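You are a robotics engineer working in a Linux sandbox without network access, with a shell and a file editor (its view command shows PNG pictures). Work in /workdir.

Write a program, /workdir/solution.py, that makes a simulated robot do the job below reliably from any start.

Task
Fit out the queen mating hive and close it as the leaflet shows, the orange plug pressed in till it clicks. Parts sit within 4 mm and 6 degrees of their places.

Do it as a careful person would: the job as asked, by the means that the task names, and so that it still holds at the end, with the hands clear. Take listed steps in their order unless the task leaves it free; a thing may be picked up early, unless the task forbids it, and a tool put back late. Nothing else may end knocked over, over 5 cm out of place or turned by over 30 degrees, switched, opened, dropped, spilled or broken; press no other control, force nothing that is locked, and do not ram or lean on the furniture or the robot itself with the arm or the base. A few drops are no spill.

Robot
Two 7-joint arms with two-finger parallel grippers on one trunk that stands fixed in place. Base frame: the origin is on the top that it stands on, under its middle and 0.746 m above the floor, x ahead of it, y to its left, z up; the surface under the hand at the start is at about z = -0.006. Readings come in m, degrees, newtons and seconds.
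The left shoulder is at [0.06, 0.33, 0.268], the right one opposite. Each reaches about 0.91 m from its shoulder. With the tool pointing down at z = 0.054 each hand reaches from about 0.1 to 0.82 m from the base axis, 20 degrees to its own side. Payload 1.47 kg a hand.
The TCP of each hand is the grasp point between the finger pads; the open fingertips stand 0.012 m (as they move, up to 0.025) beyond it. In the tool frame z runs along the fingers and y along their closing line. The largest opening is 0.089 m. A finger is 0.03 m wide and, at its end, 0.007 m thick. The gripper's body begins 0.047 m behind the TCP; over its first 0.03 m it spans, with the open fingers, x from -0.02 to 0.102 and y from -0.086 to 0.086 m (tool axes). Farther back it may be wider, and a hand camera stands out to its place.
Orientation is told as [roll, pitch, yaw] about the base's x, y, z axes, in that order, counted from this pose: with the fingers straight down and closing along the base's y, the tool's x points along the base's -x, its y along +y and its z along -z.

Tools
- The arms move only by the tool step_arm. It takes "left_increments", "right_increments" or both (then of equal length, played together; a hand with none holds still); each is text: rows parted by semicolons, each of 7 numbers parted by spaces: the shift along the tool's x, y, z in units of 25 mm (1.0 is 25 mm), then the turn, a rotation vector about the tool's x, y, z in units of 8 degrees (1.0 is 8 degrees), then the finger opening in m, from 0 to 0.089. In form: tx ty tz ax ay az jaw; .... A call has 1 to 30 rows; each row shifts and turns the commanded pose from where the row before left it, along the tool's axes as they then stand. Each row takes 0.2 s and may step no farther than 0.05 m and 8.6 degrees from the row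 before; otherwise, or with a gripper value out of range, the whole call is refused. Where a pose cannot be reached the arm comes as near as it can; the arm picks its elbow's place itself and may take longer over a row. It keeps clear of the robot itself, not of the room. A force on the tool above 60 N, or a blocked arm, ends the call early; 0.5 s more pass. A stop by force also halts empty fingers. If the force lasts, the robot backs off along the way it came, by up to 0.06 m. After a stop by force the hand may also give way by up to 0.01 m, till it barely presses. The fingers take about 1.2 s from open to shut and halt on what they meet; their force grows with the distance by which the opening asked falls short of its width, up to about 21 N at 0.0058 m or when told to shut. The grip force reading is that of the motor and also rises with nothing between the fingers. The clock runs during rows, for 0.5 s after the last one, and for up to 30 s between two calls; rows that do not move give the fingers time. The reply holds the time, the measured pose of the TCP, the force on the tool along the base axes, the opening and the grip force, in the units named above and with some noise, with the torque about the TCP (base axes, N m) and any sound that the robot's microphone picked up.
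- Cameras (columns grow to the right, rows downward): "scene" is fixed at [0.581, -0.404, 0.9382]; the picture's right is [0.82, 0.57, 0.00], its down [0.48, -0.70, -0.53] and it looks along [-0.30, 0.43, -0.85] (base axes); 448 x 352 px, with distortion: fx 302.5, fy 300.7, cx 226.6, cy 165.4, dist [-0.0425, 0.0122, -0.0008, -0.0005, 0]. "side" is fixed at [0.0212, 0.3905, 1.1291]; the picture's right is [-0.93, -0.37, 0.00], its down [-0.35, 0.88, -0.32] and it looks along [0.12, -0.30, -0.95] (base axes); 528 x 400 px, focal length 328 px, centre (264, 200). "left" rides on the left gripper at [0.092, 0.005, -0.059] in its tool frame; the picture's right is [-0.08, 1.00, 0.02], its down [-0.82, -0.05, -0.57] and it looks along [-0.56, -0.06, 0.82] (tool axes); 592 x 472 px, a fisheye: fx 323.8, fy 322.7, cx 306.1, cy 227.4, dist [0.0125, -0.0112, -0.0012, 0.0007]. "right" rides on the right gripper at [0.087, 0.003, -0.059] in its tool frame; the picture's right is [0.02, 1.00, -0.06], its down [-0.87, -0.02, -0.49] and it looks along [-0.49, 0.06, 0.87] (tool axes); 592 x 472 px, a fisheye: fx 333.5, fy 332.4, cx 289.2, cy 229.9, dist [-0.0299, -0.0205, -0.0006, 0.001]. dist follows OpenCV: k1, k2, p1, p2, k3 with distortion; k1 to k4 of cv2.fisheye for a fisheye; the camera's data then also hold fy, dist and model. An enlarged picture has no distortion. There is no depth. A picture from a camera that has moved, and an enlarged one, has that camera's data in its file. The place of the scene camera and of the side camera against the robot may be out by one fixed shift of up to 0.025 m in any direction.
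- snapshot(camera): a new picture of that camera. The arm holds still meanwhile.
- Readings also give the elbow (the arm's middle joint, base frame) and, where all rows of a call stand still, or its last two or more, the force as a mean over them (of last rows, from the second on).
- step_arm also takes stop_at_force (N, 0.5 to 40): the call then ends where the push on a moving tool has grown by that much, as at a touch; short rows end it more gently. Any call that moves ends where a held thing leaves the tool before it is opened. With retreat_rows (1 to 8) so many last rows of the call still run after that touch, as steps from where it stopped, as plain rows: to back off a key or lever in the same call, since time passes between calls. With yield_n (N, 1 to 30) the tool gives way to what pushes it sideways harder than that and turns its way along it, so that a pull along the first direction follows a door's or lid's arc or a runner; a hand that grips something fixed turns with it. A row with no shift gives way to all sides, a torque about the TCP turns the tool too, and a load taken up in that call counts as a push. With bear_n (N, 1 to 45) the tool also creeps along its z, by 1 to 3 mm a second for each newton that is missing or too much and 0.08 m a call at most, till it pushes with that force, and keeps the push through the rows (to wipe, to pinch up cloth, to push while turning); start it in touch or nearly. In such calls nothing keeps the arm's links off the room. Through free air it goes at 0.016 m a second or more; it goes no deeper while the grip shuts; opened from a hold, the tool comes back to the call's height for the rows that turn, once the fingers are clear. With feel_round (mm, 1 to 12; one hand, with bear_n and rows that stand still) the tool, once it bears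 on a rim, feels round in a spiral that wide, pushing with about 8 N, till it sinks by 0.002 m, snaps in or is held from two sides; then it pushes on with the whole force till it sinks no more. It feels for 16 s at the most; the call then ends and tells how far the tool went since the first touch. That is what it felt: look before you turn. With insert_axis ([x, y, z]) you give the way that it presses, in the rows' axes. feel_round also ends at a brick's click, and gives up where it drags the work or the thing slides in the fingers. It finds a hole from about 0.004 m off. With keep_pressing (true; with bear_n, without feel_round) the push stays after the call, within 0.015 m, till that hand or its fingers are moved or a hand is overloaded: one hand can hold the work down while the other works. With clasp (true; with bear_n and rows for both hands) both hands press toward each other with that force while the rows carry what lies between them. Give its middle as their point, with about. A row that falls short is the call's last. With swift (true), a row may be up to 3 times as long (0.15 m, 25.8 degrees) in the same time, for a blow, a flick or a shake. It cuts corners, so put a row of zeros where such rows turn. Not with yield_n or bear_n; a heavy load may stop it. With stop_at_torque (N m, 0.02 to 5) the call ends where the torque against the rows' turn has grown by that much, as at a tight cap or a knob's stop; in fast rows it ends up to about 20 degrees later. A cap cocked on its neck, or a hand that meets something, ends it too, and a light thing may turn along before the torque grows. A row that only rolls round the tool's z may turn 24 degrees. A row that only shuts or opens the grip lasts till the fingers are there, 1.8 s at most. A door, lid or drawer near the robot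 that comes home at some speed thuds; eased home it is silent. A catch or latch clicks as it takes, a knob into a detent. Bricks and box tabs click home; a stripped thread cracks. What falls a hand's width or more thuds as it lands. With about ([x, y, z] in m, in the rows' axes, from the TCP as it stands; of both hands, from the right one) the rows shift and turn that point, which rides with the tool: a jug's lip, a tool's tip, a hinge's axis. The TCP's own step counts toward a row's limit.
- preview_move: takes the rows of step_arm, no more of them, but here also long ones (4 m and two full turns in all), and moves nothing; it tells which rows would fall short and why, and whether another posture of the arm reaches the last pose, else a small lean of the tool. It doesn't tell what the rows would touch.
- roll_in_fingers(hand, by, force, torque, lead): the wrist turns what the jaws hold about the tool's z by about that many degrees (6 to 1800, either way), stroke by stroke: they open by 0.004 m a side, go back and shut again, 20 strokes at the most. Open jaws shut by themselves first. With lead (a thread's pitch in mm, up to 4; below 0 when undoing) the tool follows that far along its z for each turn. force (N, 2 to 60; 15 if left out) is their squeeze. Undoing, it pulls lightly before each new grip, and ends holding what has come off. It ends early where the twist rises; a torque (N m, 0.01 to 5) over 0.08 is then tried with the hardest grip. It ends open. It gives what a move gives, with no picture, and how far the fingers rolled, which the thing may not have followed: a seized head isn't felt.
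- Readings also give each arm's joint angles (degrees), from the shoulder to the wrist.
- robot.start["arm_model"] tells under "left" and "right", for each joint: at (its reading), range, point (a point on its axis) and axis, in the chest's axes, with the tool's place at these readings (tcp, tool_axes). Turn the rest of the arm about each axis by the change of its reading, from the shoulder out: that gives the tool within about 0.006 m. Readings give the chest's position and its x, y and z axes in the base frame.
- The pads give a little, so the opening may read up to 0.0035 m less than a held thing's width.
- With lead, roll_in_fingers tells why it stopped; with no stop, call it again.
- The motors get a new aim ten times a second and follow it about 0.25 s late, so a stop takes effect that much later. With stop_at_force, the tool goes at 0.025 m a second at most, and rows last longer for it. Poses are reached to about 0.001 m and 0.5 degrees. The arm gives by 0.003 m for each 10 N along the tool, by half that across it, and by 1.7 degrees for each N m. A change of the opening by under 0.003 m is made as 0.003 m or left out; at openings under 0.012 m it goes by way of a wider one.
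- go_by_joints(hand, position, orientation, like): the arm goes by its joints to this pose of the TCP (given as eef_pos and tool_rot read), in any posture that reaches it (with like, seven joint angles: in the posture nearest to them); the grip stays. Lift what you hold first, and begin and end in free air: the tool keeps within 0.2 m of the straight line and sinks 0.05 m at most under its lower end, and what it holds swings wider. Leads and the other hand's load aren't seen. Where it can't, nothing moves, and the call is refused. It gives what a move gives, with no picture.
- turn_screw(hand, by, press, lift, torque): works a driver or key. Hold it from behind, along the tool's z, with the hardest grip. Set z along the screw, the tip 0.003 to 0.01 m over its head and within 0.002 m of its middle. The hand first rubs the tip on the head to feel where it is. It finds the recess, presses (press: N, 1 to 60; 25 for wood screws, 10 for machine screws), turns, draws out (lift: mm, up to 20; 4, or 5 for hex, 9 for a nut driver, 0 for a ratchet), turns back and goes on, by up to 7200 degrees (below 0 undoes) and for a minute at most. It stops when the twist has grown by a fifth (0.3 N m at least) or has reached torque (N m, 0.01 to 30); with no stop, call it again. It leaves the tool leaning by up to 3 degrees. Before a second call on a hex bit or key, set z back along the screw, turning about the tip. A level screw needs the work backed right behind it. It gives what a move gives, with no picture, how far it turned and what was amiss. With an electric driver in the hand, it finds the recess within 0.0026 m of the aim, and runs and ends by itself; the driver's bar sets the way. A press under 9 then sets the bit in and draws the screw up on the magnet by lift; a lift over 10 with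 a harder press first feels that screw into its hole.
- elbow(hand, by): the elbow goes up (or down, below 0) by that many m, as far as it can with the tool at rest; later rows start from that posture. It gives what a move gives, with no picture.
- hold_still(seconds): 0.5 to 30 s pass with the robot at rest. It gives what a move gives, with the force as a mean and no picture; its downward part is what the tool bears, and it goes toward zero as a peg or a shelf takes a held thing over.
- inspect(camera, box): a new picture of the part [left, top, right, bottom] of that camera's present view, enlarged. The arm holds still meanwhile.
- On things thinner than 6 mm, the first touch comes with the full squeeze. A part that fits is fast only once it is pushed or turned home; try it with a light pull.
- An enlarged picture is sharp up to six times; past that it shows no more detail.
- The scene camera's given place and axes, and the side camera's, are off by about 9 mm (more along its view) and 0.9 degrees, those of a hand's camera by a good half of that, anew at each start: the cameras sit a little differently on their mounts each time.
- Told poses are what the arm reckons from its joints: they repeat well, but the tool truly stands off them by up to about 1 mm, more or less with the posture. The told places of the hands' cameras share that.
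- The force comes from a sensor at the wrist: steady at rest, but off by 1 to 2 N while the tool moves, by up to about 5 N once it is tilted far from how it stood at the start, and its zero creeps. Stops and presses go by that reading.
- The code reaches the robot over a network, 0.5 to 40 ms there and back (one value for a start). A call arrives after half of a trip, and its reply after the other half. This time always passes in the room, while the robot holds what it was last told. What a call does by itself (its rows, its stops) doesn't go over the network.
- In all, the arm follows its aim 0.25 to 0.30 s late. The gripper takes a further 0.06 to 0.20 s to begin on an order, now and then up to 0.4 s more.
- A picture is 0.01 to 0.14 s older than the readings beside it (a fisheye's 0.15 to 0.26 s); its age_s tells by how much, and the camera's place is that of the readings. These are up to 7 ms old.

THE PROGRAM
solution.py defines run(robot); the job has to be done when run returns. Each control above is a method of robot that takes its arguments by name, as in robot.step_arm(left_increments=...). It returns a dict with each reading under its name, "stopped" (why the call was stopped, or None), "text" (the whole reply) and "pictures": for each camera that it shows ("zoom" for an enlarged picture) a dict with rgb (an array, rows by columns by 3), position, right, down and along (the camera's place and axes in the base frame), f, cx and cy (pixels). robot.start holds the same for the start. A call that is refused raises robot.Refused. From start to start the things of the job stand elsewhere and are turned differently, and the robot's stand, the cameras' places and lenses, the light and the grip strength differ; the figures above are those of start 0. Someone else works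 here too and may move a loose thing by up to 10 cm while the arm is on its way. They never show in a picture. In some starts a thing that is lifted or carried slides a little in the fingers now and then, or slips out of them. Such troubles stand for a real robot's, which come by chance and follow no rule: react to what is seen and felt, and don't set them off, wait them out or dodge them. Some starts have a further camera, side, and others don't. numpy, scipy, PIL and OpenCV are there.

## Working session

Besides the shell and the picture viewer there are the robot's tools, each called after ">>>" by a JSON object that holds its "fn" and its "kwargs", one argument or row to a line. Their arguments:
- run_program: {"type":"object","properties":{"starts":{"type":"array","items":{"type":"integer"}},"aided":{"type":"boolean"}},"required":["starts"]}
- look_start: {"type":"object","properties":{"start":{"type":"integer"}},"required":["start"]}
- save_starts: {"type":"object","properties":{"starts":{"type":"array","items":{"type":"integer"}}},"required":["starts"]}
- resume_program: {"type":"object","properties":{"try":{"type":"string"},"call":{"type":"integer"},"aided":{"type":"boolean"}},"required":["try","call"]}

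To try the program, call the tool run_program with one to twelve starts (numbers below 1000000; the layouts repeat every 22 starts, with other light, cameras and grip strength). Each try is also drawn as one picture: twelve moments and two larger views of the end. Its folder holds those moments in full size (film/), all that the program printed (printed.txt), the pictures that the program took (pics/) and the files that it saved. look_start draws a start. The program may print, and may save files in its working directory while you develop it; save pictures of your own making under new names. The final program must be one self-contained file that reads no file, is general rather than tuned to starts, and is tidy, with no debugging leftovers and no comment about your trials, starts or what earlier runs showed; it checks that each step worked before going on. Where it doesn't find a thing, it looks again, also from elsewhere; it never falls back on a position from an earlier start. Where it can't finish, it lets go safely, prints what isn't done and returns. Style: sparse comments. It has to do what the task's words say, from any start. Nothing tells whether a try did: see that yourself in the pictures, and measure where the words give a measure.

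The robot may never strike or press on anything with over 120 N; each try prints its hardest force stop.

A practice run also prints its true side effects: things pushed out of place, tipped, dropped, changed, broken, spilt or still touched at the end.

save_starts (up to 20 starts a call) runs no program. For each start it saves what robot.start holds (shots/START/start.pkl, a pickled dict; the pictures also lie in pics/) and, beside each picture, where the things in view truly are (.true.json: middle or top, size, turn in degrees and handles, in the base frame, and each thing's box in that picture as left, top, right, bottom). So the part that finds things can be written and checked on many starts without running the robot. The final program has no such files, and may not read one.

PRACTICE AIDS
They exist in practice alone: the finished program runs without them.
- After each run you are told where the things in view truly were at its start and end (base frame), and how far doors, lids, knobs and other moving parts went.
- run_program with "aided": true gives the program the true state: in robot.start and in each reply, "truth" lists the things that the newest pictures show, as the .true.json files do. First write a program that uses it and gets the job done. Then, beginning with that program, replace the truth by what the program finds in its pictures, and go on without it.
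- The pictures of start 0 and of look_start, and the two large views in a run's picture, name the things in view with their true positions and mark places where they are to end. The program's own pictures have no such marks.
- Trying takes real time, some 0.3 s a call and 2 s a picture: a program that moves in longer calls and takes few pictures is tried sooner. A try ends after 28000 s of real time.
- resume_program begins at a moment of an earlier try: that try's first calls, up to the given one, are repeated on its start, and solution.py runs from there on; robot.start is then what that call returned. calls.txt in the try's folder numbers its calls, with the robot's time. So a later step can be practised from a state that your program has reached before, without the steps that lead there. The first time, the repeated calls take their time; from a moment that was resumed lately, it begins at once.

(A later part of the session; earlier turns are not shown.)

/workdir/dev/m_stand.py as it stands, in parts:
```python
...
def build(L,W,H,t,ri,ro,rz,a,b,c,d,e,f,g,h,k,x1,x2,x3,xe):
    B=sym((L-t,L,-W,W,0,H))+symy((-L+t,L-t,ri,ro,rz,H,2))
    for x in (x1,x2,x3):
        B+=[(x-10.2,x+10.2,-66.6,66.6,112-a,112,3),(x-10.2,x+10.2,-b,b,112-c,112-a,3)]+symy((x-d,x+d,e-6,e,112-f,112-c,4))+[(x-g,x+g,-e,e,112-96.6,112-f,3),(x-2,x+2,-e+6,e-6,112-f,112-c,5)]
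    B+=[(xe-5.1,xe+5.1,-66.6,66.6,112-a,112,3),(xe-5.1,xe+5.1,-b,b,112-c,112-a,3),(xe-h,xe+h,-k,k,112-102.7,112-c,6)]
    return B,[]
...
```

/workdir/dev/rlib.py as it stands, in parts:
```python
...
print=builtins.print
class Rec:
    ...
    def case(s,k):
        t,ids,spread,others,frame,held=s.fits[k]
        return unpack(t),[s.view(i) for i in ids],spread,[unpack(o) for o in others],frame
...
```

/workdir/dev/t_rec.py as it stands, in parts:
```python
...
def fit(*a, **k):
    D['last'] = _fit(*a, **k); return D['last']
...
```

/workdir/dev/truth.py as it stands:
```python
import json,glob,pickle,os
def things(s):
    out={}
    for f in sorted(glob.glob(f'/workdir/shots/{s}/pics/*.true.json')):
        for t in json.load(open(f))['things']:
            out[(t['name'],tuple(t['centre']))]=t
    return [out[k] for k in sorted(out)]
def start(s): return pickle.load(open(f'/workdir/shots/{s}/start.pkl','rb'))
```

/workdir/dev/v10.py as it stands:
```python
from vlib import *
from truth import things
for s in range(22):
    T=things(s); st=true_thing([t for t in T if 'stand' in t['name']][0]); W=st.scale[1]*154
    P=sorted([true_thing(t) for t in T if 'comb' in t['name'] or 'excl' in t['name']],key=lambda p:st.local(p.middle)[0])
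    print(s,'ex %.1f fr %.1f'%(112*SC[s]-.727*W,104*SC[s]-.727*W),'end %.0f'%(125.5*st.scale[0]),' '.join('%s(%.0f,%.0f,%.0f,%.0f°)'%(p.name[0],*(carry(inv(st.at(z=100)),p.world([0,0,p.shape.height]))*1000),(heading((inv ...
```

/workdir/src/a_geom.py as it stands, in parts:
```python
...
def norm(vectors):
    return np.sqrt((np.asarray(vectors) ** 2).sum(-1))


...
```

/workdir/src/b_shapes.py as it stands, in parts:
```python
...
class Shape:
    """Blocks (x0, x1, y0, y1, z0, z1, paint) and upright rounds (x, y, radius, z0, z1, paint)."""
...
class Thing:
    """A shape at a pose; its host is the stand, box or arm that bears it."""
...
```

View /workdir/view/a.jpg

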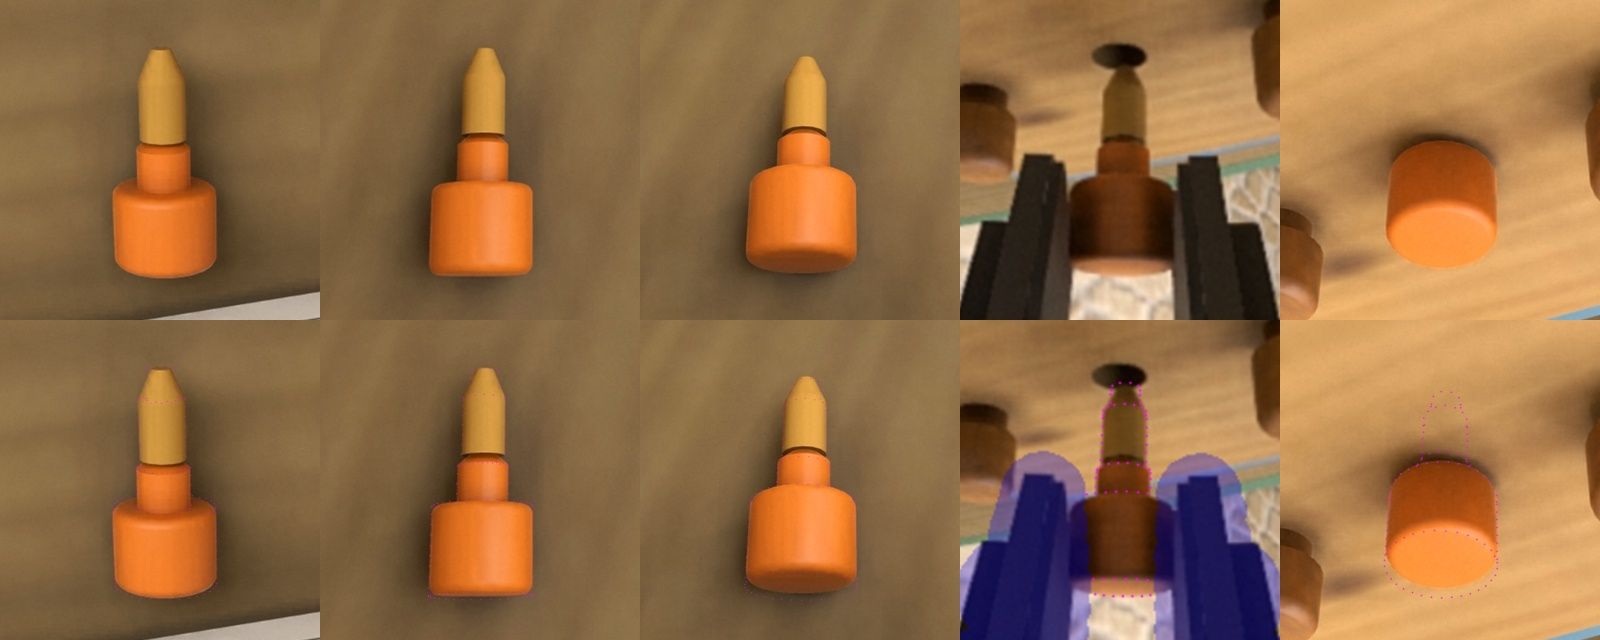

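```bash
cd /workdir/dev && cat > r4.py <<'E'
from rlib import *
r=Rec('023_start20'); r2=Rec('022_start20')
def opt(C,build,p,step,n=3):
    def f(p):
        S=build(p); return np.mean([fit(Thing('x',S,c[0].pose,c[0].scale),c[1],np.minimum(c[2],1.5),c[3],c[4]).score for c in C])
    C=[(fit(*c),*c[1:]) for c in C]; p=np.array(p,float); best=f(p); print(best)
    for it in range(n):
        for i in range(len(p)):
            for d in (step,-step):
                while True:
                    q=p.copy(); q[i]+=d; s=f(q)
                    if s<=best: break
                    p,best=q,s
        step/=2; print(p,best)
opt([r.case(k) for k in (0,1,2,3,4,6,9)]+[r2.case(k) for k in (16,17)],lambda p:Shape(rounds=[(0,0,p[0],p[1],p[2],1),(0,0,p[3],p[2],p[4],1),(0,0,p[5],p[4],p[6],1),(0,0,p[7],p[6],p[8],1)]),[3.3,0,6,4.8,20,5.7,28,11,45],.6)
E
time python3 r4.py
```

```text
0.31372137591092425
[ 2.1  0.   6.   4.8 20.   5.7 29.2 11.  44.4] 0.39370204249538465
[ 2.4  0.   5.7  4.8 19.7  5.4 29.2 10.7 44.4] 0.41745048641612104
[ 2.4   0.15  5.85  4.65 19.55  5.4  29.05 10.7  44.4 ] 0.43550580415319995
real	0m10.338s
user	0m19.901s
sys	0m0.064s
```

```bash
cd /workdir/dev && cat > r5.py <<'E'
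import re,glob,numpy as np
np.set_printoptions(precision=2,suppress=True)
chains=[]
for f in glob.glob('/workdir/runs/0[12]*/moves.txt'):
    cur={'l':[],'r':[]}; last={}
    for l in open(f):
        w=l.split()
        if len(w)<5 or 'FAILED' in l or w[2] not in cur: continue
        a=w[2]; V=[np.array(x.split(),float) for x in re.findall(r'\[([-0-9. ]+)\]',l)]
        if w[3]=='step_arm' and 'miss' in l and 'stopped' not in l and np.abs(V[2]).max()<2 and a in last: cur[a].append((V[2],V[0]-V[2]-last[a]))
        elif w[3] in('step_arm','go_by_joints'): chains.append(cur[a]); cur[a]=[]
        last[a]=V[0]
for n in range(1,7):
    S=np.array([sum(m for m,_ in c[i:i+n]) for c in chains for i in range(len(c)-n+1)]); print(n,len(S),S.std(0))
P=np.array([(c[i][0],c[i][1],c[i-1][1],c[i-1][0]) for c in chains for i in range(1,len(c))])
u=lambda v:v/(np.linalg.norm(v,axis=-1,keepdims=True)+.2)
for name,sel in (('zero',np.linalg.norm(P[:,1],axis=1)<.25),('small',(np.linalg.norm(P[:,1],axis=1)<3)&(np.linalg.norm(P[:,1],axis=1)>.25)),('big',np.linalg.norm(P[:,1],axis=1)>3)):
    Q=P[sel]; X=np.column_stack([u(Q[:,1]).ravel(),u(Q[:,2]).ravel(),Q[:,3].ravel()]); y=Q[:,0].ravel(); b=np.linalg.lstsq(X,y,rcond=None)[0]; print(name,len(Q),b,y.std(),(y-X@b).std())
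E
python3 r5.py
```

```text
1 137 [0.47 0.34 0.61]
2 92 [0.44 0.4  0.84]
3 70 [0.47 0.49 0.57]
4 54 [0.38 0.57 0.61]
5 43 [0.48 0.55 0.57]
6 34 [0.48 0.62 0.59]
zero 13 [ 0.04  0.08 -0.1 ] 0.17967023632158827 0.17287480783611694
small 43 [ 0.65 -0.11  0.38] 0.5103554766800971 0.4877132171017157
big 36 [-0.06  0.14 -0.55] 0.4542664688168807 0.39427388594383966
```

```bash
cd /workdir/dev && cat o_hold.py | cut -c1-200; cat t_twist.py | cut -c1-220
```

```text
import sys;sys.path[:0]=['/workdir','/workdir/dev']
from truth import things as TT, start
from solution import *
def search(R,L,stand,part,things,verbose=False):
    w=part.shape.high[0,0]*2*part.scale*MM; out=[]
    half=stand.shape.high.max(0); X,Y,Hh=half
    spots=[(sx*(X-6),y) for sx in(1,-1) for y in np.linspace(-60,60,7)]+[(x,sy*0.81*Y) for sy in(1,-1) for x in np.linspace(22-X,X-22,11)]
    edges=lambda p:np.concatenate([half[:2]-p[:2],half[:2]+p[:2]])
    leans=[turn(z=az)@turn(y=t)@turn(z=r)@FINGERS_DOWN for t in(0,25,45,60) for az in range(0,360,30) for r in ((0,90,180,270) if t else (0,))]
    hb=gripper_balls(0)
    grips=[]
    for a in(90,-90):
        for y in(0,32,-32):
            g=part.at(0,y,part.shape.height)@turn(z=a)@FINGERS_DOWN@shift(z=0.022-fingertip(w)); q=R.posture(g)
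            if q is None: continue
            P=stand.local(g[:3,3])
            for s in spots:
                grips.append((min(((35*edges(np.array(s))+5*edges(np.zeros(2)))/edges(P)).min(),20),a,y,s,g,q))
    grips.sort(key=lambda c:-c[0]-0.01*norm(np.array(c[3])-stand.local(c[4][:3,3])[:2]))
    rest=[t for t in things if t is not stand and t is not part and t.distance(stand.pose[:3,3])<0.45]
    res={}
    for P,a,y,s,g,q in grips:
        if a in res or P<6: continue
        R.readings[R.side+'_joint angles']=q; R.readings[R.side+'_finger_gap']=w
        pb=R.balls(q,w)[0]; pb=np.vstack([pb+[0,0,z,0] for z in(0,.03,.06,.09)]); best=None
        p=stand.world([*s,Hh])
        for Rm in leans:
            b=hb.copy(); b[:,:3]=carry(Rm,hb[:,:3]); tips=b[b[:,3]<0.004]; low=tips[tips[:,2]<tips[:,2].min()+1e-4].mean(0)
            T=shift(*p-low[:3]+UP*low[3])@Rm; b[:,:3]+=T[:3,3]
            if norm(b[-1,:3]-L.shoulder)>0.72: continue
            c=ball_gap(b,pb)
            if c<0.012: continue
            c2=min((t.distance(b[:,:3])-b[:,3]).min() for t in rest+[part])
            if c2<0.005: continue
            ql=L.posture(T,0)
            if ql is None: continue
            c=min(c,L.own_room(ql,0)); c2=min(c2,L.room(ql,0,rest))
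            if c<0.012 or c2<0.005: continue
            sc=L.strain(ql)+lean(T@FINGERS_DOWN)/40-50*min(c,0.03)-50*min(c2,.02)
            if best is None or sc<best[0]: best=(sc,lean(T@FINGERS_DOWN),c*1000,c2*1000)
        if best: res[a]=(round(P),y,np.round(s).tolist(),np.round(best).tolist())
    return res
for k in (0,1,5,6,8,11,12,13,18,21,3,14,16,17,19):
    class Rb: start=start(k)
    rd=dict(Rb.start);L,R=Arm(Rb,'left',rd),Arm(Rb,'right',rd);L.other,R.other=R,L
    things=[true_thing(t) for t in TT(k) if 'float' not in t['name'] and 'syrup' not in t['name']]; get=lambda n:[t for t in things if n in t.name]
    stand=get('stand')[0]; e=get('excl')[0]
    parts=[e] if k not in(3,14,16,17,19) else sorted(get('comb'),key=lambda t:norm(t.pose[:3,3]-e.pose[:3,3]))
    if len(parts)>1: things.remove(e)
    for p in parts:
        rd['left_joint angles']=[-55,-15,0,100,0,95,0]
        t=time.time(); print(k,p.name[:4],search(R,L,stand,p,things),round(time.time()-t,1),flush=True); things.remove(p)
def run(robot):
    rd = dict(robot.start); L, R = Arm(robot, 'left', rd), Arm(robot, 'right', rd); L.other, R.other = R, L
    rough = [Thing('table', Shape(slab(2000, 2000, -100, 140, WOOD) + [(600, 2000, -2000, 2000, 0, 290, WOOD)]), np.eye(4))]
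    for a in sorted((L, R), key=lambda a: -a.pose[1, 3] * np.sign(a.shoulder[1])): a.park(rough)
    things = [true_thing(t) for t in robot.start['truth']]
    get = lambda n: [t for t in things if n in t.name]
    stand = get('stand')[0]; things.append(Thing('table', Shape(slab(2000, 2000, -100, 0, WOOD)), shift(z=stand.pose[2, 3])))
    def report(A, part):
        T = robot.snapshot(camera=A.side)['truth']; st = [t for t in T if 'stand' in t['name']][0]
        e = min([t for t in T if t['name'] == part.name], key=lambda t: norm(t['centre'][:2] - part.pose[:2, 3])); rel = (e['yaw'] - st['yaw'] + 90) % 180 - 90
        for t in things:
            c = [true_thing(u) for u in T if u['name'] == t.name]
            if c and t.shape in (STAND, FRAME, EXCLUDER):
                c = min(c, key=lambda u: norm(u.middle - t.middle))
                if norm(c.middle - t.middle) < .025: t.pose = c.pose
        log('t %.0f st' % rd['clock'], st['centre'], st['yaw'], st['tilt'], 'part', e['centre'], 'rel', rel, e['tilt'], 'wrist %.0f' % heading(A.pose[:3, 0]), 'gap %.1f' % (A.gap * 1000), 'T', rd[A.side + '_wrist_torque'
        return rel
    def twist(part):
        w = part.shape.high[0, 0] * 2 * part.scale[0] * MM; best = None; keep = dict(rd); end = -np.sign(stand.local(part.middle)[0])
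        for A, a, way in itertools.product((L, R), (90, -90), (1, -1)):
            B = A.other; g = part.at(0, 0, part.shape.height) @ turn(z=a) @ FINGERS_DOWN @ shift(z=0.016 - fingertip(w)); rd.update(keep)
            Q = [A.posture(g @ turn(z=-way * k)) for k in (0, 40, 80)]
            if any(q is None for q in Q): continue
            for yaw, tilt in itertools.product((0, 180), (0, 20, 40)):
                T = stand.at(end * 131, end * way * 77, 100) @ shift(0, end * way * 0.016, -0.012) @ turn(y=end * tilt) @ turn(z=yaw) @ FINGERS_DOWN @ shift(z=0.012 - fingertip(0)); c = 9
                for q in Q:
                    rd[A.side + '_joint angles'] = q; rd[A.side + '_finger_gap'] = 0.05; qb = B.posture(T, 0)
                    if qb is None or B.posture(shift(z=.07) @ T, 0) is None: c = -1; break
                    c = min(c, B.own_room(qb, 0), B.room(qb, 0, [t for t in things if t.shape not in (STAND, FRAME, EXCLUDER)]) + .01)
                if c < .015: continue
                sc = sum(A.strain(q) for q in Q) / 2 + B.strain(qb) + tilt / 40 - 30 * min(c, .04)
                if best is None or sc < best[0]: best = (sc, A, g, way, T, c)
        rd.update(keep); _, A, g, way, T, c = best; B = A.other; log(part.name, A.side, way, c)
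        A.set_jaw(w + 0.012); A.travel(A.posture(shift(z=0.08) @ g), things); A.line(shift(z=0.03) @ g); A.settle(shift(z=0.03) @ g); log(A.line(g, stop_at_force=6)); A.set_jaw(0); log('grip', rd[A.side + '_grip_force'])
        B.set_jaw(0); B.travel(B.posture(shift(z=0.07) @ T, 0), things); log(B.line(T, stop_at_force=6))
        report(A, part)
        for k in range(45):
            why = A.line(A.pose @ turn(z=-way * 2.5)); A.wait(2.5); rel = report(A, part)
            if why or abs(rel) > 27 or abs(rd[A.side + '_wrist_torque'][2]) > 6 or norm(A.force) > 45: log(why); break
        B.rise(0.07); B.park(things)
        off = (heading(part.pose[:3, 1]) - heading(A.pose[:3, 0]) + 90) % 180 - 90
        A.line(A.pose @ turn(z=-off)); A.wait(1); report(A, part); A.set_jaw(w + .012); A.rise(0.08); report(A, part); A.park(things)
    e = get('excl')[0]; inter = 104 * e.scale[0] - 112 * stand.scale[1]; log('inter', inter)
    try:
        if inter > 0: twist(sorted(get('comb'), key=lambda t: norm(t.middle - e.middle))[0])
        twist(e)
    except Exception as f:
        import traceback; log(traceback.format_exc())
```

```bash
cd /workdir/dev && python3 v10.py | cut -c1-150; cat ../runs/016_start36/out.txt | cut -c1-150 | head -40
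```

```text
0 ex 2.6 fr -5.5 end 127 w(-95,-0,15,0°) c(-48,-0,15,0°) c(1,0,15,0°) c(51,1,15,0°) c(101,1,15,13°)
1 ex 5.8 fr -2.6 end 127 w(-96,1,15,0°) c(-49,0,16,-1°) c(1,0,16,-13°) c(51,1,16,0°) c(100,0,16,-9°)
2 ex -7.4 fr -14.9 end 126 w(-114,2,7,-5°) c(-49,-0,7,17°) c(1,-0,7,0°) c(50,0,7,4°) c(99,0,7,0°)
3 ex 9.9 fr 1.2 end 127 w(-96,0,23,0°) c(-50,-0,22,0°) c(0,1,22,0°) c(51,1,22,0°) c(100,1,22,0°)
4 ex -3.2 fr -10.9 end 128 w(-96,-0,7,0°) c(-49,-0,7,0°) c(1,0,7,15°) c(51,0,7,0°) c(102,1,7,11°)
5 ex 1.6 fr -6.7 end 129 w(-97,0,10,0°) c(-49,-0,10,0°) c(1,-0,10,0°) c(52,0,10,0°) c(102,-1,10,0°)
6 ex 5.6 fr -3.0 end 121 w(-91,-0,19,0°) c(-46,0,16,0°) c(1,0,16,0°) c(49,-0,16,0°) c(96,-1,16,3°)
7 ex -5.3 fr -12.8 end 129 w(-97,-0,7,0°) c(-50,0,7,8°) c(9,1,7,-2°) c(57,0,7,3°) c(111,-1,7,7°)
8 ex 3.7 fr -4.7 end 123 w(-92,-0,16,0°) c(-47,-0,15,2°) c(1,-0,15,0°) c(49,-1,15,0°) c(105,-2,15,5°)
9 ex -6.6 fr -14.3 end 125 w(-94,-1,6,0°) c(-48,-1,7,0°) c(1,-0,7,0°) c(50,-0,7,12°) c(99,0,7,0°)
10 ex -4.3 fr -11.9 end 126 w(-95,-1,7,0°) c(-54,2,6,-1°) c(1,-1,6,9°) c(50,0,6,0°) c(100,0,6,17°)
11 ex 2.3 fr -5.7 end 121 w(-91,-1,9,0°) c(-46,-1,9,0°) c(1,0,9,0°) c(49,-0,9,0°) c(96,-0,9,0°)
12 ex 1.9 fr -6.2 end 127 w(-96,1,11,0°) c(-49,-0,11,0°) c(1,-0,11,0°) c(51,0,11,0°) c(101,-1,11,0°)
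13 ex 7.0 fr -1.7 end 129 w(-98,1,19,0°) c(-49,1,17,6°) c(1,0,17,-1°) c(41,0,17,-1°) c(83,1,17,-5°)
14 ex 8.8 fr 0.5 end 129 w(-97,0,16,0°) c(-50,1,15,0°) c(-14,1,15,0°) c(52,0,15,0°) c(102,-0,15,0°)
15 ex -0.7 fr -8.4 end 130 w(-98,0,7,0°) c(-50,-0,7,-15°) c(1,0,7,0°) c(51,0,7,0°) c(103,0,7,0°)
16 ex 11.3 fr 2.8 end 125 w(-94,1,15,0°) c(-49,1,16,0°) c(1,1,16,0°) c(50,0,16,0°) c(98,-0,16,0°)
17 ex 10.2 fr 1.8 end 125 w(-95,-0,16,0°) c(-48,0,17,0°) c(1,-0,17,0°) c(49,-0,17,0°) c(99,-0,17,0°)
18 ex 0.3 fr -8.0 end 125 w(-94,1,15,0°) c(-48,0,8,0°) c(1,0,8,0°) c(50,-0,8,0°) c(99,-0,8,0°)
19 ex 11.6 fr 3.0 end 125 w(-93,-1,19,0°) c(-48,-1,18,0°) c(1,0,18,0°) c(50,0,18,0°) c(99,0,18,0°)
20 ex -2.3 fr -10.2 end 122 w(-92,1,6,0°) c(-47,0,6,0°) c(0,0,6,0°) c(48,-0,6,-6°) c(96,-0,6,-17°)
21 ex 4.0 fr -4.3 end 121 w(-91,-1,13,0°) c(-56,-1,16,4°) c(1,3,13,0°) c(48,1,16,1°) c(96,2,13,0°)
inter 0.39972241498958283
comb frame right -1 0.08822828967914757
stopped in row 1 (right hand): the force on the tool changed by as much as was asked; the commanded pose now lies on the row's line, as far along as t
grip 27.9
None
t 34 st [0.539, 0.153, 0.051] 93.0 0 part [0.542, 0.103, 0.068] rel 0.0 0 wrist 3 gap 20.8 T -0.08 F [-0.2  0.1  0.8] H [-0.2 -0.3  0.2]
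t 38 st [0.539, 0.152, 0.051] 92.0 0 part [0.541, 0.102, 0.068] rel 0.0 0 wrist 2 gap 20.8 T 0.33 F [-1.2 -0.3  0.2] H [ 1.6 -0.3  0.1]
t 42 st [0.538, 0.153, 0.051] 91.0 0 part [0.539, 0.103, 0.068] rel 0.0 0 wrist -0 gap 21.2 T 0.79 F [-5.3 -1.5  1.4] H [ 4.2 -0.4 -0.9]
t 46 st [0.537, 0.154, 0.051] 91.0 0 part [0.538, 0.104, 0.068] rel -1.0 0 wrist -2 gap 22.0 T 1.03 F [-4.8 -0.6  1.1] H [ 4.9 -0.5 -1.2]
t 50 st [0.537, 0.154, 0.051] 91.0 0 part [0.538, 0.104, 0.068] rel -1.0 0 wrist -5 gap 23.2 T 1.08 F [-5.4 -0.9  0.6] H [ 5.2 -0.2 -1.2]
t 54 st [0.537, 0.154, 0.051] 90.0 0 part [0.537, 0.104, 0.068] rel 0.0 0 wrist -7 gap 24.4 T 1.16 F [-4.6  0.2  0.5] H [ 5.4 -0.7 -1.3]
t 58 st [0.536, 0.155, 0.051] 90.0 0 part [0.536, 0.105, 0.068] rel -1.0 0 wrist -9 gap 25.6 T 1.23 F [-5.7  0.1  0.7] H [ 6.6 -0.4 -1.7]
t 62 st [0.536, 0.155, 0.051] 90.0 0 part [0.535, 0.105, 0.068] rel -1.0 0 wrist -11 gap 26.8 T 1.31 F [-6.3  0.2  1.1] H [ 7.  -0.2 -2. ]
t 65 st [0.535, 0.155, 0.051] 89.0 0 part [0.535, 0.105, 0.068] rel 0.0 0 wrist -14 gap 28.0 T 1.32 F [-6.1  0.   1.1] H [ 6.7 -0.4 -1.7]
t 69 st [0.534, 0.156, 0.051] 89.0 0 part [0.534, 0.106, 0.068] rel -1.0 0 wrist -16 gap 29.6 T 1.41 F [-6.5  0.2  0.9] H [ 7.2 -0.7 -2. ]
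t 73 st [0.534, 0.156, 0.051] 89.0 0 part [0.533, 0.106, 0.068] rel -1.0 0 wrist -19 gap 30.8 T 1.47 F [-6.4  0.7  0.8] H [ 7.4 -0.6 -2. ]
t 77 st [0.533, 0.157, 0.051] 88.0 0 part [0.532, 0.106, 0.068] rel 0.0 0 wrist -21 gap 32.0 T 1.58 F [-9.  -0.9  1.7] H [ 8.5 -0.5 -2.3]
t 81 st [0.533, 0.158, 0.051] 88.0 0 part [0.531, 0.107, 0.068] rel -1.0 0 wrist -23 gap 32.8 T 1.86 F [-10.6  -1.    2.1] H [10.2 -0.2 -3. ]
t 85 st [0.532, 0.159, 0.051] 87.0 0 part [0.529, 0.108, 0.068] rel -1.0 0 wrist -25 gap 34.0 T 2.01 F [-11.4  -1.1   2.1] H [11.3  0.  -3.4]
t 89 st [0.531, 0.16, 0.051] 87.0 0 part [0.528, 0.109, 0.068] rel -1.0 0 wrist -27 gap 35.2 T 2.14 F [-13.2  -1.1   2.7] H [12.2  0.3 -3.7]
t 92 st [0.53, 0.16, 0.051] 86.0 0 part [0.527, 0.109, 0.069] rel -1.0 0 wrist -29 gap 36.4 T 2.29 F [-13.   -0.7   2.2] H [12.4  0.4 -3.5]
t 96 st [0.53, 0.161, 0.051] 86.0 0 part [0.526, 0.11, 0.069] rel -1.0 1 wrist -32 gap 38.4 T 2.3 F [-13.6  -0.9   2.5] H [12.8  0.3 -3.7]
t 100 st [0.529, 0.161, 0.051] 86.0 0 part [0.525, 0.11, 0.069] rel -1.0 1 wrist -34 gap 40.4 T 2.22 F [-13.2  -0.7   2.1] H [12.4  0.7 -3.6]
t 104 st [0.528, 0.162, 0.051] 85.0 0 part [0.524, 0.11, 0.069] rel -1.0 1 wrist -37 gap 42.0 T 2.33 F [-14.2  -0.8   3.2] H [13.2  0.6 -3.7]
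t 108 st [0.527, 0.163, 0.051] 85.0 0 part [0.523, 0.111, 0.069] rel -1.0 0 wrist -39 gap 43.6 T 2.5 F [-14.5  -0.5   2.2] H [14.   0.8 -3.3]
t 112 st [0.526, 0.164, 0.051] 84.0 0 part [0.521, 0.111, 0.069] rel -1.0 0 wrist -41 gap 44.8 T 2.67 F [-15.2  -0.2   3. ] H [14.7  0.4 -3.5]
t 116 st [0.525, 0.165, 0.051] 83.0 0 part [0.519, 0.112, 0.069] rel -1.0 0 wrist -43 gap 46.0 T 2.95 F [-17.    0.3   2.3] H [16.1  0.2 -3.7]
t 120 st [0.525, 0.165, 0.051] 83.0 0 part [0.518, 0.112, 0.069] rel -1.0 0 wrist -46 gap 48.4 T 2.95 F [-17.6   0.2   3.4] H [16.3  0.2 -3.6]
t 124 st [0.524, 0.166, 0.051] 82.0 0 part [0.517, 0.113, 0.069] rel -1.0 0 wrist -47 gap 49.6 T 3.17 F [-17.9   0.6   2. ] H [17.2 -0.1 -3.4]
t 128 st [0.522, 0.167, 0.052] 82.0 0 part [0.515, 0.114, 0.07] rel -2.0 0 wrist -50 gap 51.6 T 3.33 F [-19.6   0.3   3.5] H [18.6 -0.2 -4.3]
t 131 st [0.522, 0.168, 0.052] 81.0 0 part [0.514, 0.114, 0.07] rel -1.0 1 wrist -52 gap 53.2 T 3.61 F [-19.9   1.    2.5] H [19.7 -0.5 -3.6]
t 135 st [0.521, 0.169, 0.052] 80.0 0 part [0.511, 0.116, 0.07] rel -1.0 1 wrist -54 gap 54.8 T 3.69 F [-20.9   1.    3.4] H [20.4 -0.7 -3.9]
t 139 st [0.52, 0.17, 0.052] 80.0 1 part [0.511, 0.116, 0.07] rel -2.0 1 wrist -55 gap 56.0 T 4.17 F [-22.5   0.5   3.2] H [22.7 -0.7 -3.8]
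t 143 st [0.519, 0.171, 0.052] 79.0 1 part [0.508, 0.117, 0.07] rel -2.0 1 wrist -58 gap 58.0 T 4.3 F [-22.9   1.5   2.9] H [23.2 -1.2 -3.6]
t 147 st [0.517, 0.172, 0.053] 78.0 1 part [0.506, 0.118, 0.071] rel -2.0 1 wrist -60 gap 60.0 T 4.58 F [-23.6   1.8   2.3] H [24.3 -1.7 -3.2]
t 151 st [0.517, 0.174, 0.053] 78.0 1 part [0.504, 0.12, 0.07] rel -3.0 1 wrist -62 gap 61.6 T 4.74 F [-25.9   2.    3.2] H [25.9 -1.4 -3.7]
t 155 st [0.515, 0.175, 0.053] 77.0 1 part [0.502, 0.121, 0.07] rel -3.0 1 wrist -64 gap 63.2 T 4.96 F [-27.2   2.2   3.2] H [27.1 -2.1 -4.1]
t 159 st [0.514, 0.176, 0.053] 76.0 1 part [0.5, 0.123, 0.071] rel -3.0 1 wrist -66 gap 65.2 T 5.22 F [-28.9   2.7   3.2] H [28.5 -2.2 -3.7]
t 162 st [0.512, 0.178, 0.054] 75.0 1 part [0.498, 0.125, 0.071] rel -3.0 2 wrist -68 gap 66.4 T 5.57 F [-30.8   2.8   3.5] H [30.9 -3.  -4.4]
t 166 st [0.51, 0.18, 0.054] 74.0 1 part [0.495, 0.126, 0.072] rel -3.0 2 wrist -70 gap 68.4 T 5.71 F [-31.8   3.8   3.8] H [31.5 -3.4 -3.8]
```

```bash
cd /workdir/runs && cut -c1-170 015_start36/out.txt | awk 'NR<14 || NR%6==0' | head -40; cut -c1-170 017_start36/out.txt | tail -12
```

```text
left 20 30 [  39.   30.    9.   65.   18.   83. -155.] 3.7814432162080998
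left 100 0 [ 63.  14.   2.  79.  -2.  72. -74.] 4.384872249195479
left 180 45 [ 58.  -7.   1. 140.  -4.   2.   4.] 3.713735538948197
left 180 -10 [59. 40.  1. 49. -1. 85.  1.] 4.3453369939003155
left 270 18 [ 70.  36.  -1.  63. -17.  77.  78.] 0.4579059372412815
right 20 30 [ 33.  21. -15.  76.  -2. 113. 166.] 1.2818698022289485
right 100 0 [  7. -25.  -0. 114.  -0.  91.  74.] 0.36361898374108836
go_by_joints was refused: it found no way there; nothing moved
right 180 -10 [ 10. -10.   1. 115.  -0.  85.  -2.] 4.23380147268133
right 270 18 [  -5.  -16.   -2.  127.   17.   76. -114.] 0.5
survey done 86.1
inter 8.806770992366424
wire queen excluder 20.85648091786894 (90, -32, (np.float64(-134.99999999999997), np.float64(-20.0)), np.float64(45.0), np.float64(0.019328123921391965), np.float64(0.018
  t 105 stand [0.539, 0.152, 0.052] 93.0 1 part [0.543, 0.055, 0.068] rel 0.0 0 depth 22.1 gap 10.4 F [ 0.2  0.1 -3.3] H [ 0.  -0.1  0.2]
  t 118 stand [0.539, 0.151, 0.054] 93.0 1 part [0.543, 0.055, 0.071] rel 0.0 0 depth 22.0 gap 10.4 F [ 0.3 -0.7 -3. ] H [ 0.1 -0.2  0.4]
  t 164 stand [0.539, 0.152, 0.054] 93.0 1 part [0.543, 0.055, 0.071] rel 0.0 0 depth 22.0 gap 10.4 F [ 0.3 -0.6 -3.1] H [ 0.1 -0.2  0.4]
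  t 219 stand [0.539, 0.152, 0.053] 93.0 1 part [0.543, 0.055, 0.071] rel 0.0 0 depth 22.0 gap 10.4 F [ 0.4 -0.7 -3. ] H [ 0.3 -0.1  0.5]
  t 273 stand [0.538, 0.152, 0.052] 93.0 1 part [0.544, 0.055, 0.071] rel 0.0 0 depth 22.0 gap 10.4 F [ 0.4 -0.8 -3. ] H [ 0.3 -0.1  0.5]
  t 323 stand [0.538, 0.151, 0.054] 93.0 2 part [0.544, 0.055, 0.075] rel -1.0 0 depth 21.9 gap 10.4 F [ 0.5 -0.9 -3. ] H [ 0.2 -0.1  0.6]
  t 365 stand [0.537, 0.151, 0.054] 94.0 1 part [0.544, 0.055, 0.075] rel -3.0 0 depth 21.9 gap 10.4 F [ 0.5 -0.7 -2.8] H [ 0.3 -0.3  0.4]
  t 392 stand [0.538, 0.15, 0.051] 93.0 0 part [0.544, 0.055, 0.077] rel -33.0 0 depth 20.8 gap 10.4 F [ 0.  -0.8 -0.9] H [ 0.5 -0.2  0.4]
  t 414 stand [0.538, 0.15, 0.051] 93.0 0 part [0.544, 0.056, 0.101] rel -33.0 0 depth 20.3 gap 10.4 F [ 0.  -0.4 -0.5] H [ 0.4 -0.2  0.5]
  t 436 stand [0.538, 0.15, 0.051] 93.0 0 part [0.543, 0.055, 0.124] rel -33.0 0 depth 20.3 gap 10.4 F [ 0.2 -0.1 -0.6] H [ 0.4 -0.1  0.5]
  t 458 stand [0.538, 0.15, 0.051] 93.0 0 part [0.543, 0.056, 0.149] rel -33.0 0 depth 20.9 gap 10.4 F [-0.5 -0.7 -0.7] H [ 0.6 -0.1  0.6]
  t 470 stand [0.538, 0.15, 0.051] 93.0 0 part [0.544, 0.055, 0.221] rel -33.0 0 depth 20.7 gap 10.4 F [ 0.  -0.6 -0.4] H [0.5 0.  0.6]
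      [ 3.9  1.3 -5.6] 135.1 [-7.8  3.6 21.7]
      [  8.7   2.2 -16.6] 138.3 [-10.4   3.   32.6]
  t 610 stand [0.541, 0.149, 0.05] 92.0 0 part [0.544, 0.097, 0.079] rel 0.0 2 depth 14.4 gap 21.2 F [ 6.8  1.1 -6.9] H [-9.3  3.6 35.7]
  t 749 stand [0.541, 0.149, 0.05] 92.0 0 part [0.544, 0.098, 0.098] rel 0.0 1 depth 14.1 gap 20.8 F [ 6.2 -0.6 -6.3] H [-8.9  3.1 35. ]
  t 898 stand [0.541, 0.149, 0.05] 92.0 0 part [0.544, 0.098, 0.119] rel 0.0 1 depth 14.4 gap 20.8 F [ 7.2  0.2 -7.1] H [-8.3  2.9 34.9]
  t 1074 stand [0.542, 0.149, 0.05] 92.0 0 part [0.544, 0.098, 0.128] rel 0.0 0 depth 13.5 gap 20.8 F [ 6.1 -0.2 -7.1] H [-7.5  2.4 34.3]
  t 1267 stand [0.542, 0.149, 0.05] 92.0 0 part [0.544, 0.098, 0.128] rel 0.0 0 depth 13.3 gap 20.8 F [ 6.4 -0.2 -8.5] H [-7.   2.3 33.9]
  t 1458 stand [0.542, 0.149, 0.05] 92.0 0 part [0.544, 0.098, 0.128] rel 0.0 0 depth 13.2 gap 20.8 F [ 6.2  0.2 -8.2] H [-6.5  1.8 33.5]
took 1101.8000000000002
t 52 st [0.541, 0.155, 0.05] 93.0 0 part [0.544, 0.106, 0.068] rel -1.0 0 wrist -19 gap 33.6 T 3.19 F [-15.5 -18.6  49.8] H [5.  4.3 3. ]
t 55 st [0.542, 0.155, 0.051] 93.0 0 part [0.538, 0.257, 0.068] rel 0.0 0 wrist 28 gap 36.4 T -1.17 F [-0.8 -0.1  3.8] H [-1.4 -2.6  2.5]
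t 55 st [0.542, 0.155, 0.051] 93.0 0 part [0.545, 0.106, 0.068] rel -1.0 0 wrist -18 gap 32.8 T 1.1 F [-1.4 -2.6  2.5] H [-0.8 -0.1  3.8]
stopped in row 1 (right hand): the force on the tool passed its limit at 63 N (the readings are from after the stop); the commanded pose is now the measured one
t 64 st [0.542, 0.155, 0.051] 93.0 0 part [0.538, 0.257, 0.068] rel 0.0 0 wrist 28 gap 36.4 T -1.2 F [-0.3  0.1  3.6] H [-0.9 -2.5  2.6]
t 64 st [0.542, 0.155, 0.051] 93.0 0 part [0.545, 0.106, 0.068] rel -1.0 1 wrist -18 gap 32.8 T 1.2 F [-0.9 -2.5  2.6] H [-0.3  0.1  3.6]
t 72 st [0.542, 0.155, 0.051] 93.0 0 part [0.538, 0.257, 0.068] rel 0.0 0 wrist 28 gap 36.4 T -1.2 F [-0.1  0.   3.5] H [-0.6 -2.1  2.5]
t 72 st [0.542, 0.155, 0.051] 93.0 0 part [0.545, 0.106, 0.068] rel -1.0 1 wrist -18 gap 32.8 T 1.2 F [-0.6 -2.1  2.5] H [-0.1  0.   3.5]
t 81 st [0.543, 0.155, 0.051] 93.0 0 part [0.538, 0.257, 0.068] rel 0.0 0 wrist 28 gap 36.4 T -1.2 F [-0.1  0.1  3.6] H [-0.1 -1.8  2.5]
t 81 st [0.543, 0.155, 0.051] 93.0 0 part [0.545, 0.107, 0.068] rel -1.0 1 wrist -18 gap 32.8 T 1.2 F [-0.1 -1.8  2.5] H [-0.1  0.1  3.6]
t 89 st [0.543, 0.155, 0.051] 93.0 0 part [0.538, 0.257, 0.068] rel 0.0 0 wrist 28 gap 36.4 T -1.21 F [0.  0.1 3.4] H [ 0.  -1.6  2.5]
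t 89 st [0.543, 0.155, 0.051] 93.0 0 part [0.545, 0.107, 0.068] rel -1.0 1 wrist -18 gap 32.8 T 1.21 F [ 0.  -1.6  2.5] H [0.  0.1 3.4]
```

```bash
cd /workdir/runs && grep -A16 "wire queen" 016_start36/out.txt | cut -c1-140
```

```text
wire queen excluder right -1 0.08899999999999987
None
grip 27.5
None
t 211 st [0.51, 0.183, 0.051] 64.0 0 part [0.467, 0.095, 0.065] rel 0.0 0 wrist 154 gap 10.4 T -0.01 F [-0.1 -0.5 -0.1] H [0.2 0.1 0.3]
t 215 st [0.511, 0.182, 0.051] 63.0 0 part [0.466, 0.096, 0.065] rel -1.0 0 wrist 152 gap 10.8 T 0.38 F [-1.8  0.8  0.1] H [ 1.7 -1.2  0.6]
t 218 st [0.51, 0.183, 0.051] 62.0 0 part [0.465, 0.097, 0.065] rel -1.0 0 wrist 150 gap 10.8 T 0.76 F [-3.2  1.5  0.4] H [ 2.6 -1.5  0.3]
t 222 st [0.511, 0.183, 0.051] 62.0 0 part [0.465, 0.097, 0.065] rel -1.0 0 wrist 148 gap 12.0 T 0.75 F [-2.9  1.5  0. ] H [ 2.7 -1.6  0.1]
t 226 st [0.511, 0.183, 0.051] 62.0 0 part [0.465, 0.097, 0.065] rel -2.0 0 wrist 146 gap 12.8 T 0.74 F [-2.8  1.2  0. ] H [ 2.8 -1.6  0.3]
t 230 st [0.51, 0.183, 0.051] 62.0 0 part [0.465, 0.097, 0.065] rel -3.0 0 wrist 143 gap 13.6 T 0.75 F [-2.7  1.3  0.6] H [ 2.9 -1.7  0.2]
t 234 st [0.51, 0.183, 0.051] 62.0 0 part [0.464, 0.097, 0.065] rel -4.0 0 wrist 140 gap 14.4 T 0.76 F [-2.6  1.5  0.2] H [ 3.  -1.9  0.1]
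t 238 st [0.51, 0.184, 0.051] 62.0 0 part [0.464, 0.098, 0.065] rel -5.0 0 wrist 138 gap 15.2 T 0.76 F [-3.5  1.4  0.1] H [ 3.1 -2.1  0.1]
t 242 st [0.499, 0.19, 0.051] 71.0 0 part [0.466, 0.096, 0.065] rel -27.0 0 wrist 134 gap 10.4 T 0.0 F [ 0.9 -0.8  0.1] H [0.3 0.  0.4]
t 246 st [0.502, 0.19, 0.051] 69.0 0 part [0.466, 0.097, 0.065] rel -27.0 0 wrist 132 gap 10.4 T 0.11 F [-0.1 -0.1 -0.1] H [0.4 0.1 0.5]
t 250 st [0.506, 0.188, 0.051] 66.0 0 part [0.466, 0.097, 0.065] rel -27.0 0 wrist 129 gap 10.4 T 0.12 F [-0.7  0.3 -0.5] H [ 0.3 -0.1  0.5]
t 253 st [0.51, 0.186, 0.051] 64.0 0 part [0.466, 0.097, 0.065] rel -27.0 0 wrist 127 gap 10.4 T 0.06 F [ 0.2 -1.   0. ] H [0.4 0.  0.3]
t 257 st [0.512, 0.186, 0.051] 62.0 0 part [0.466, 0.098, 0.065] rel -27.0 0 wrist 125 gap 10.4 T 0.31 F [-0.8  1.7 -0.3] H [ 1.7 -1.5  0.6]
```

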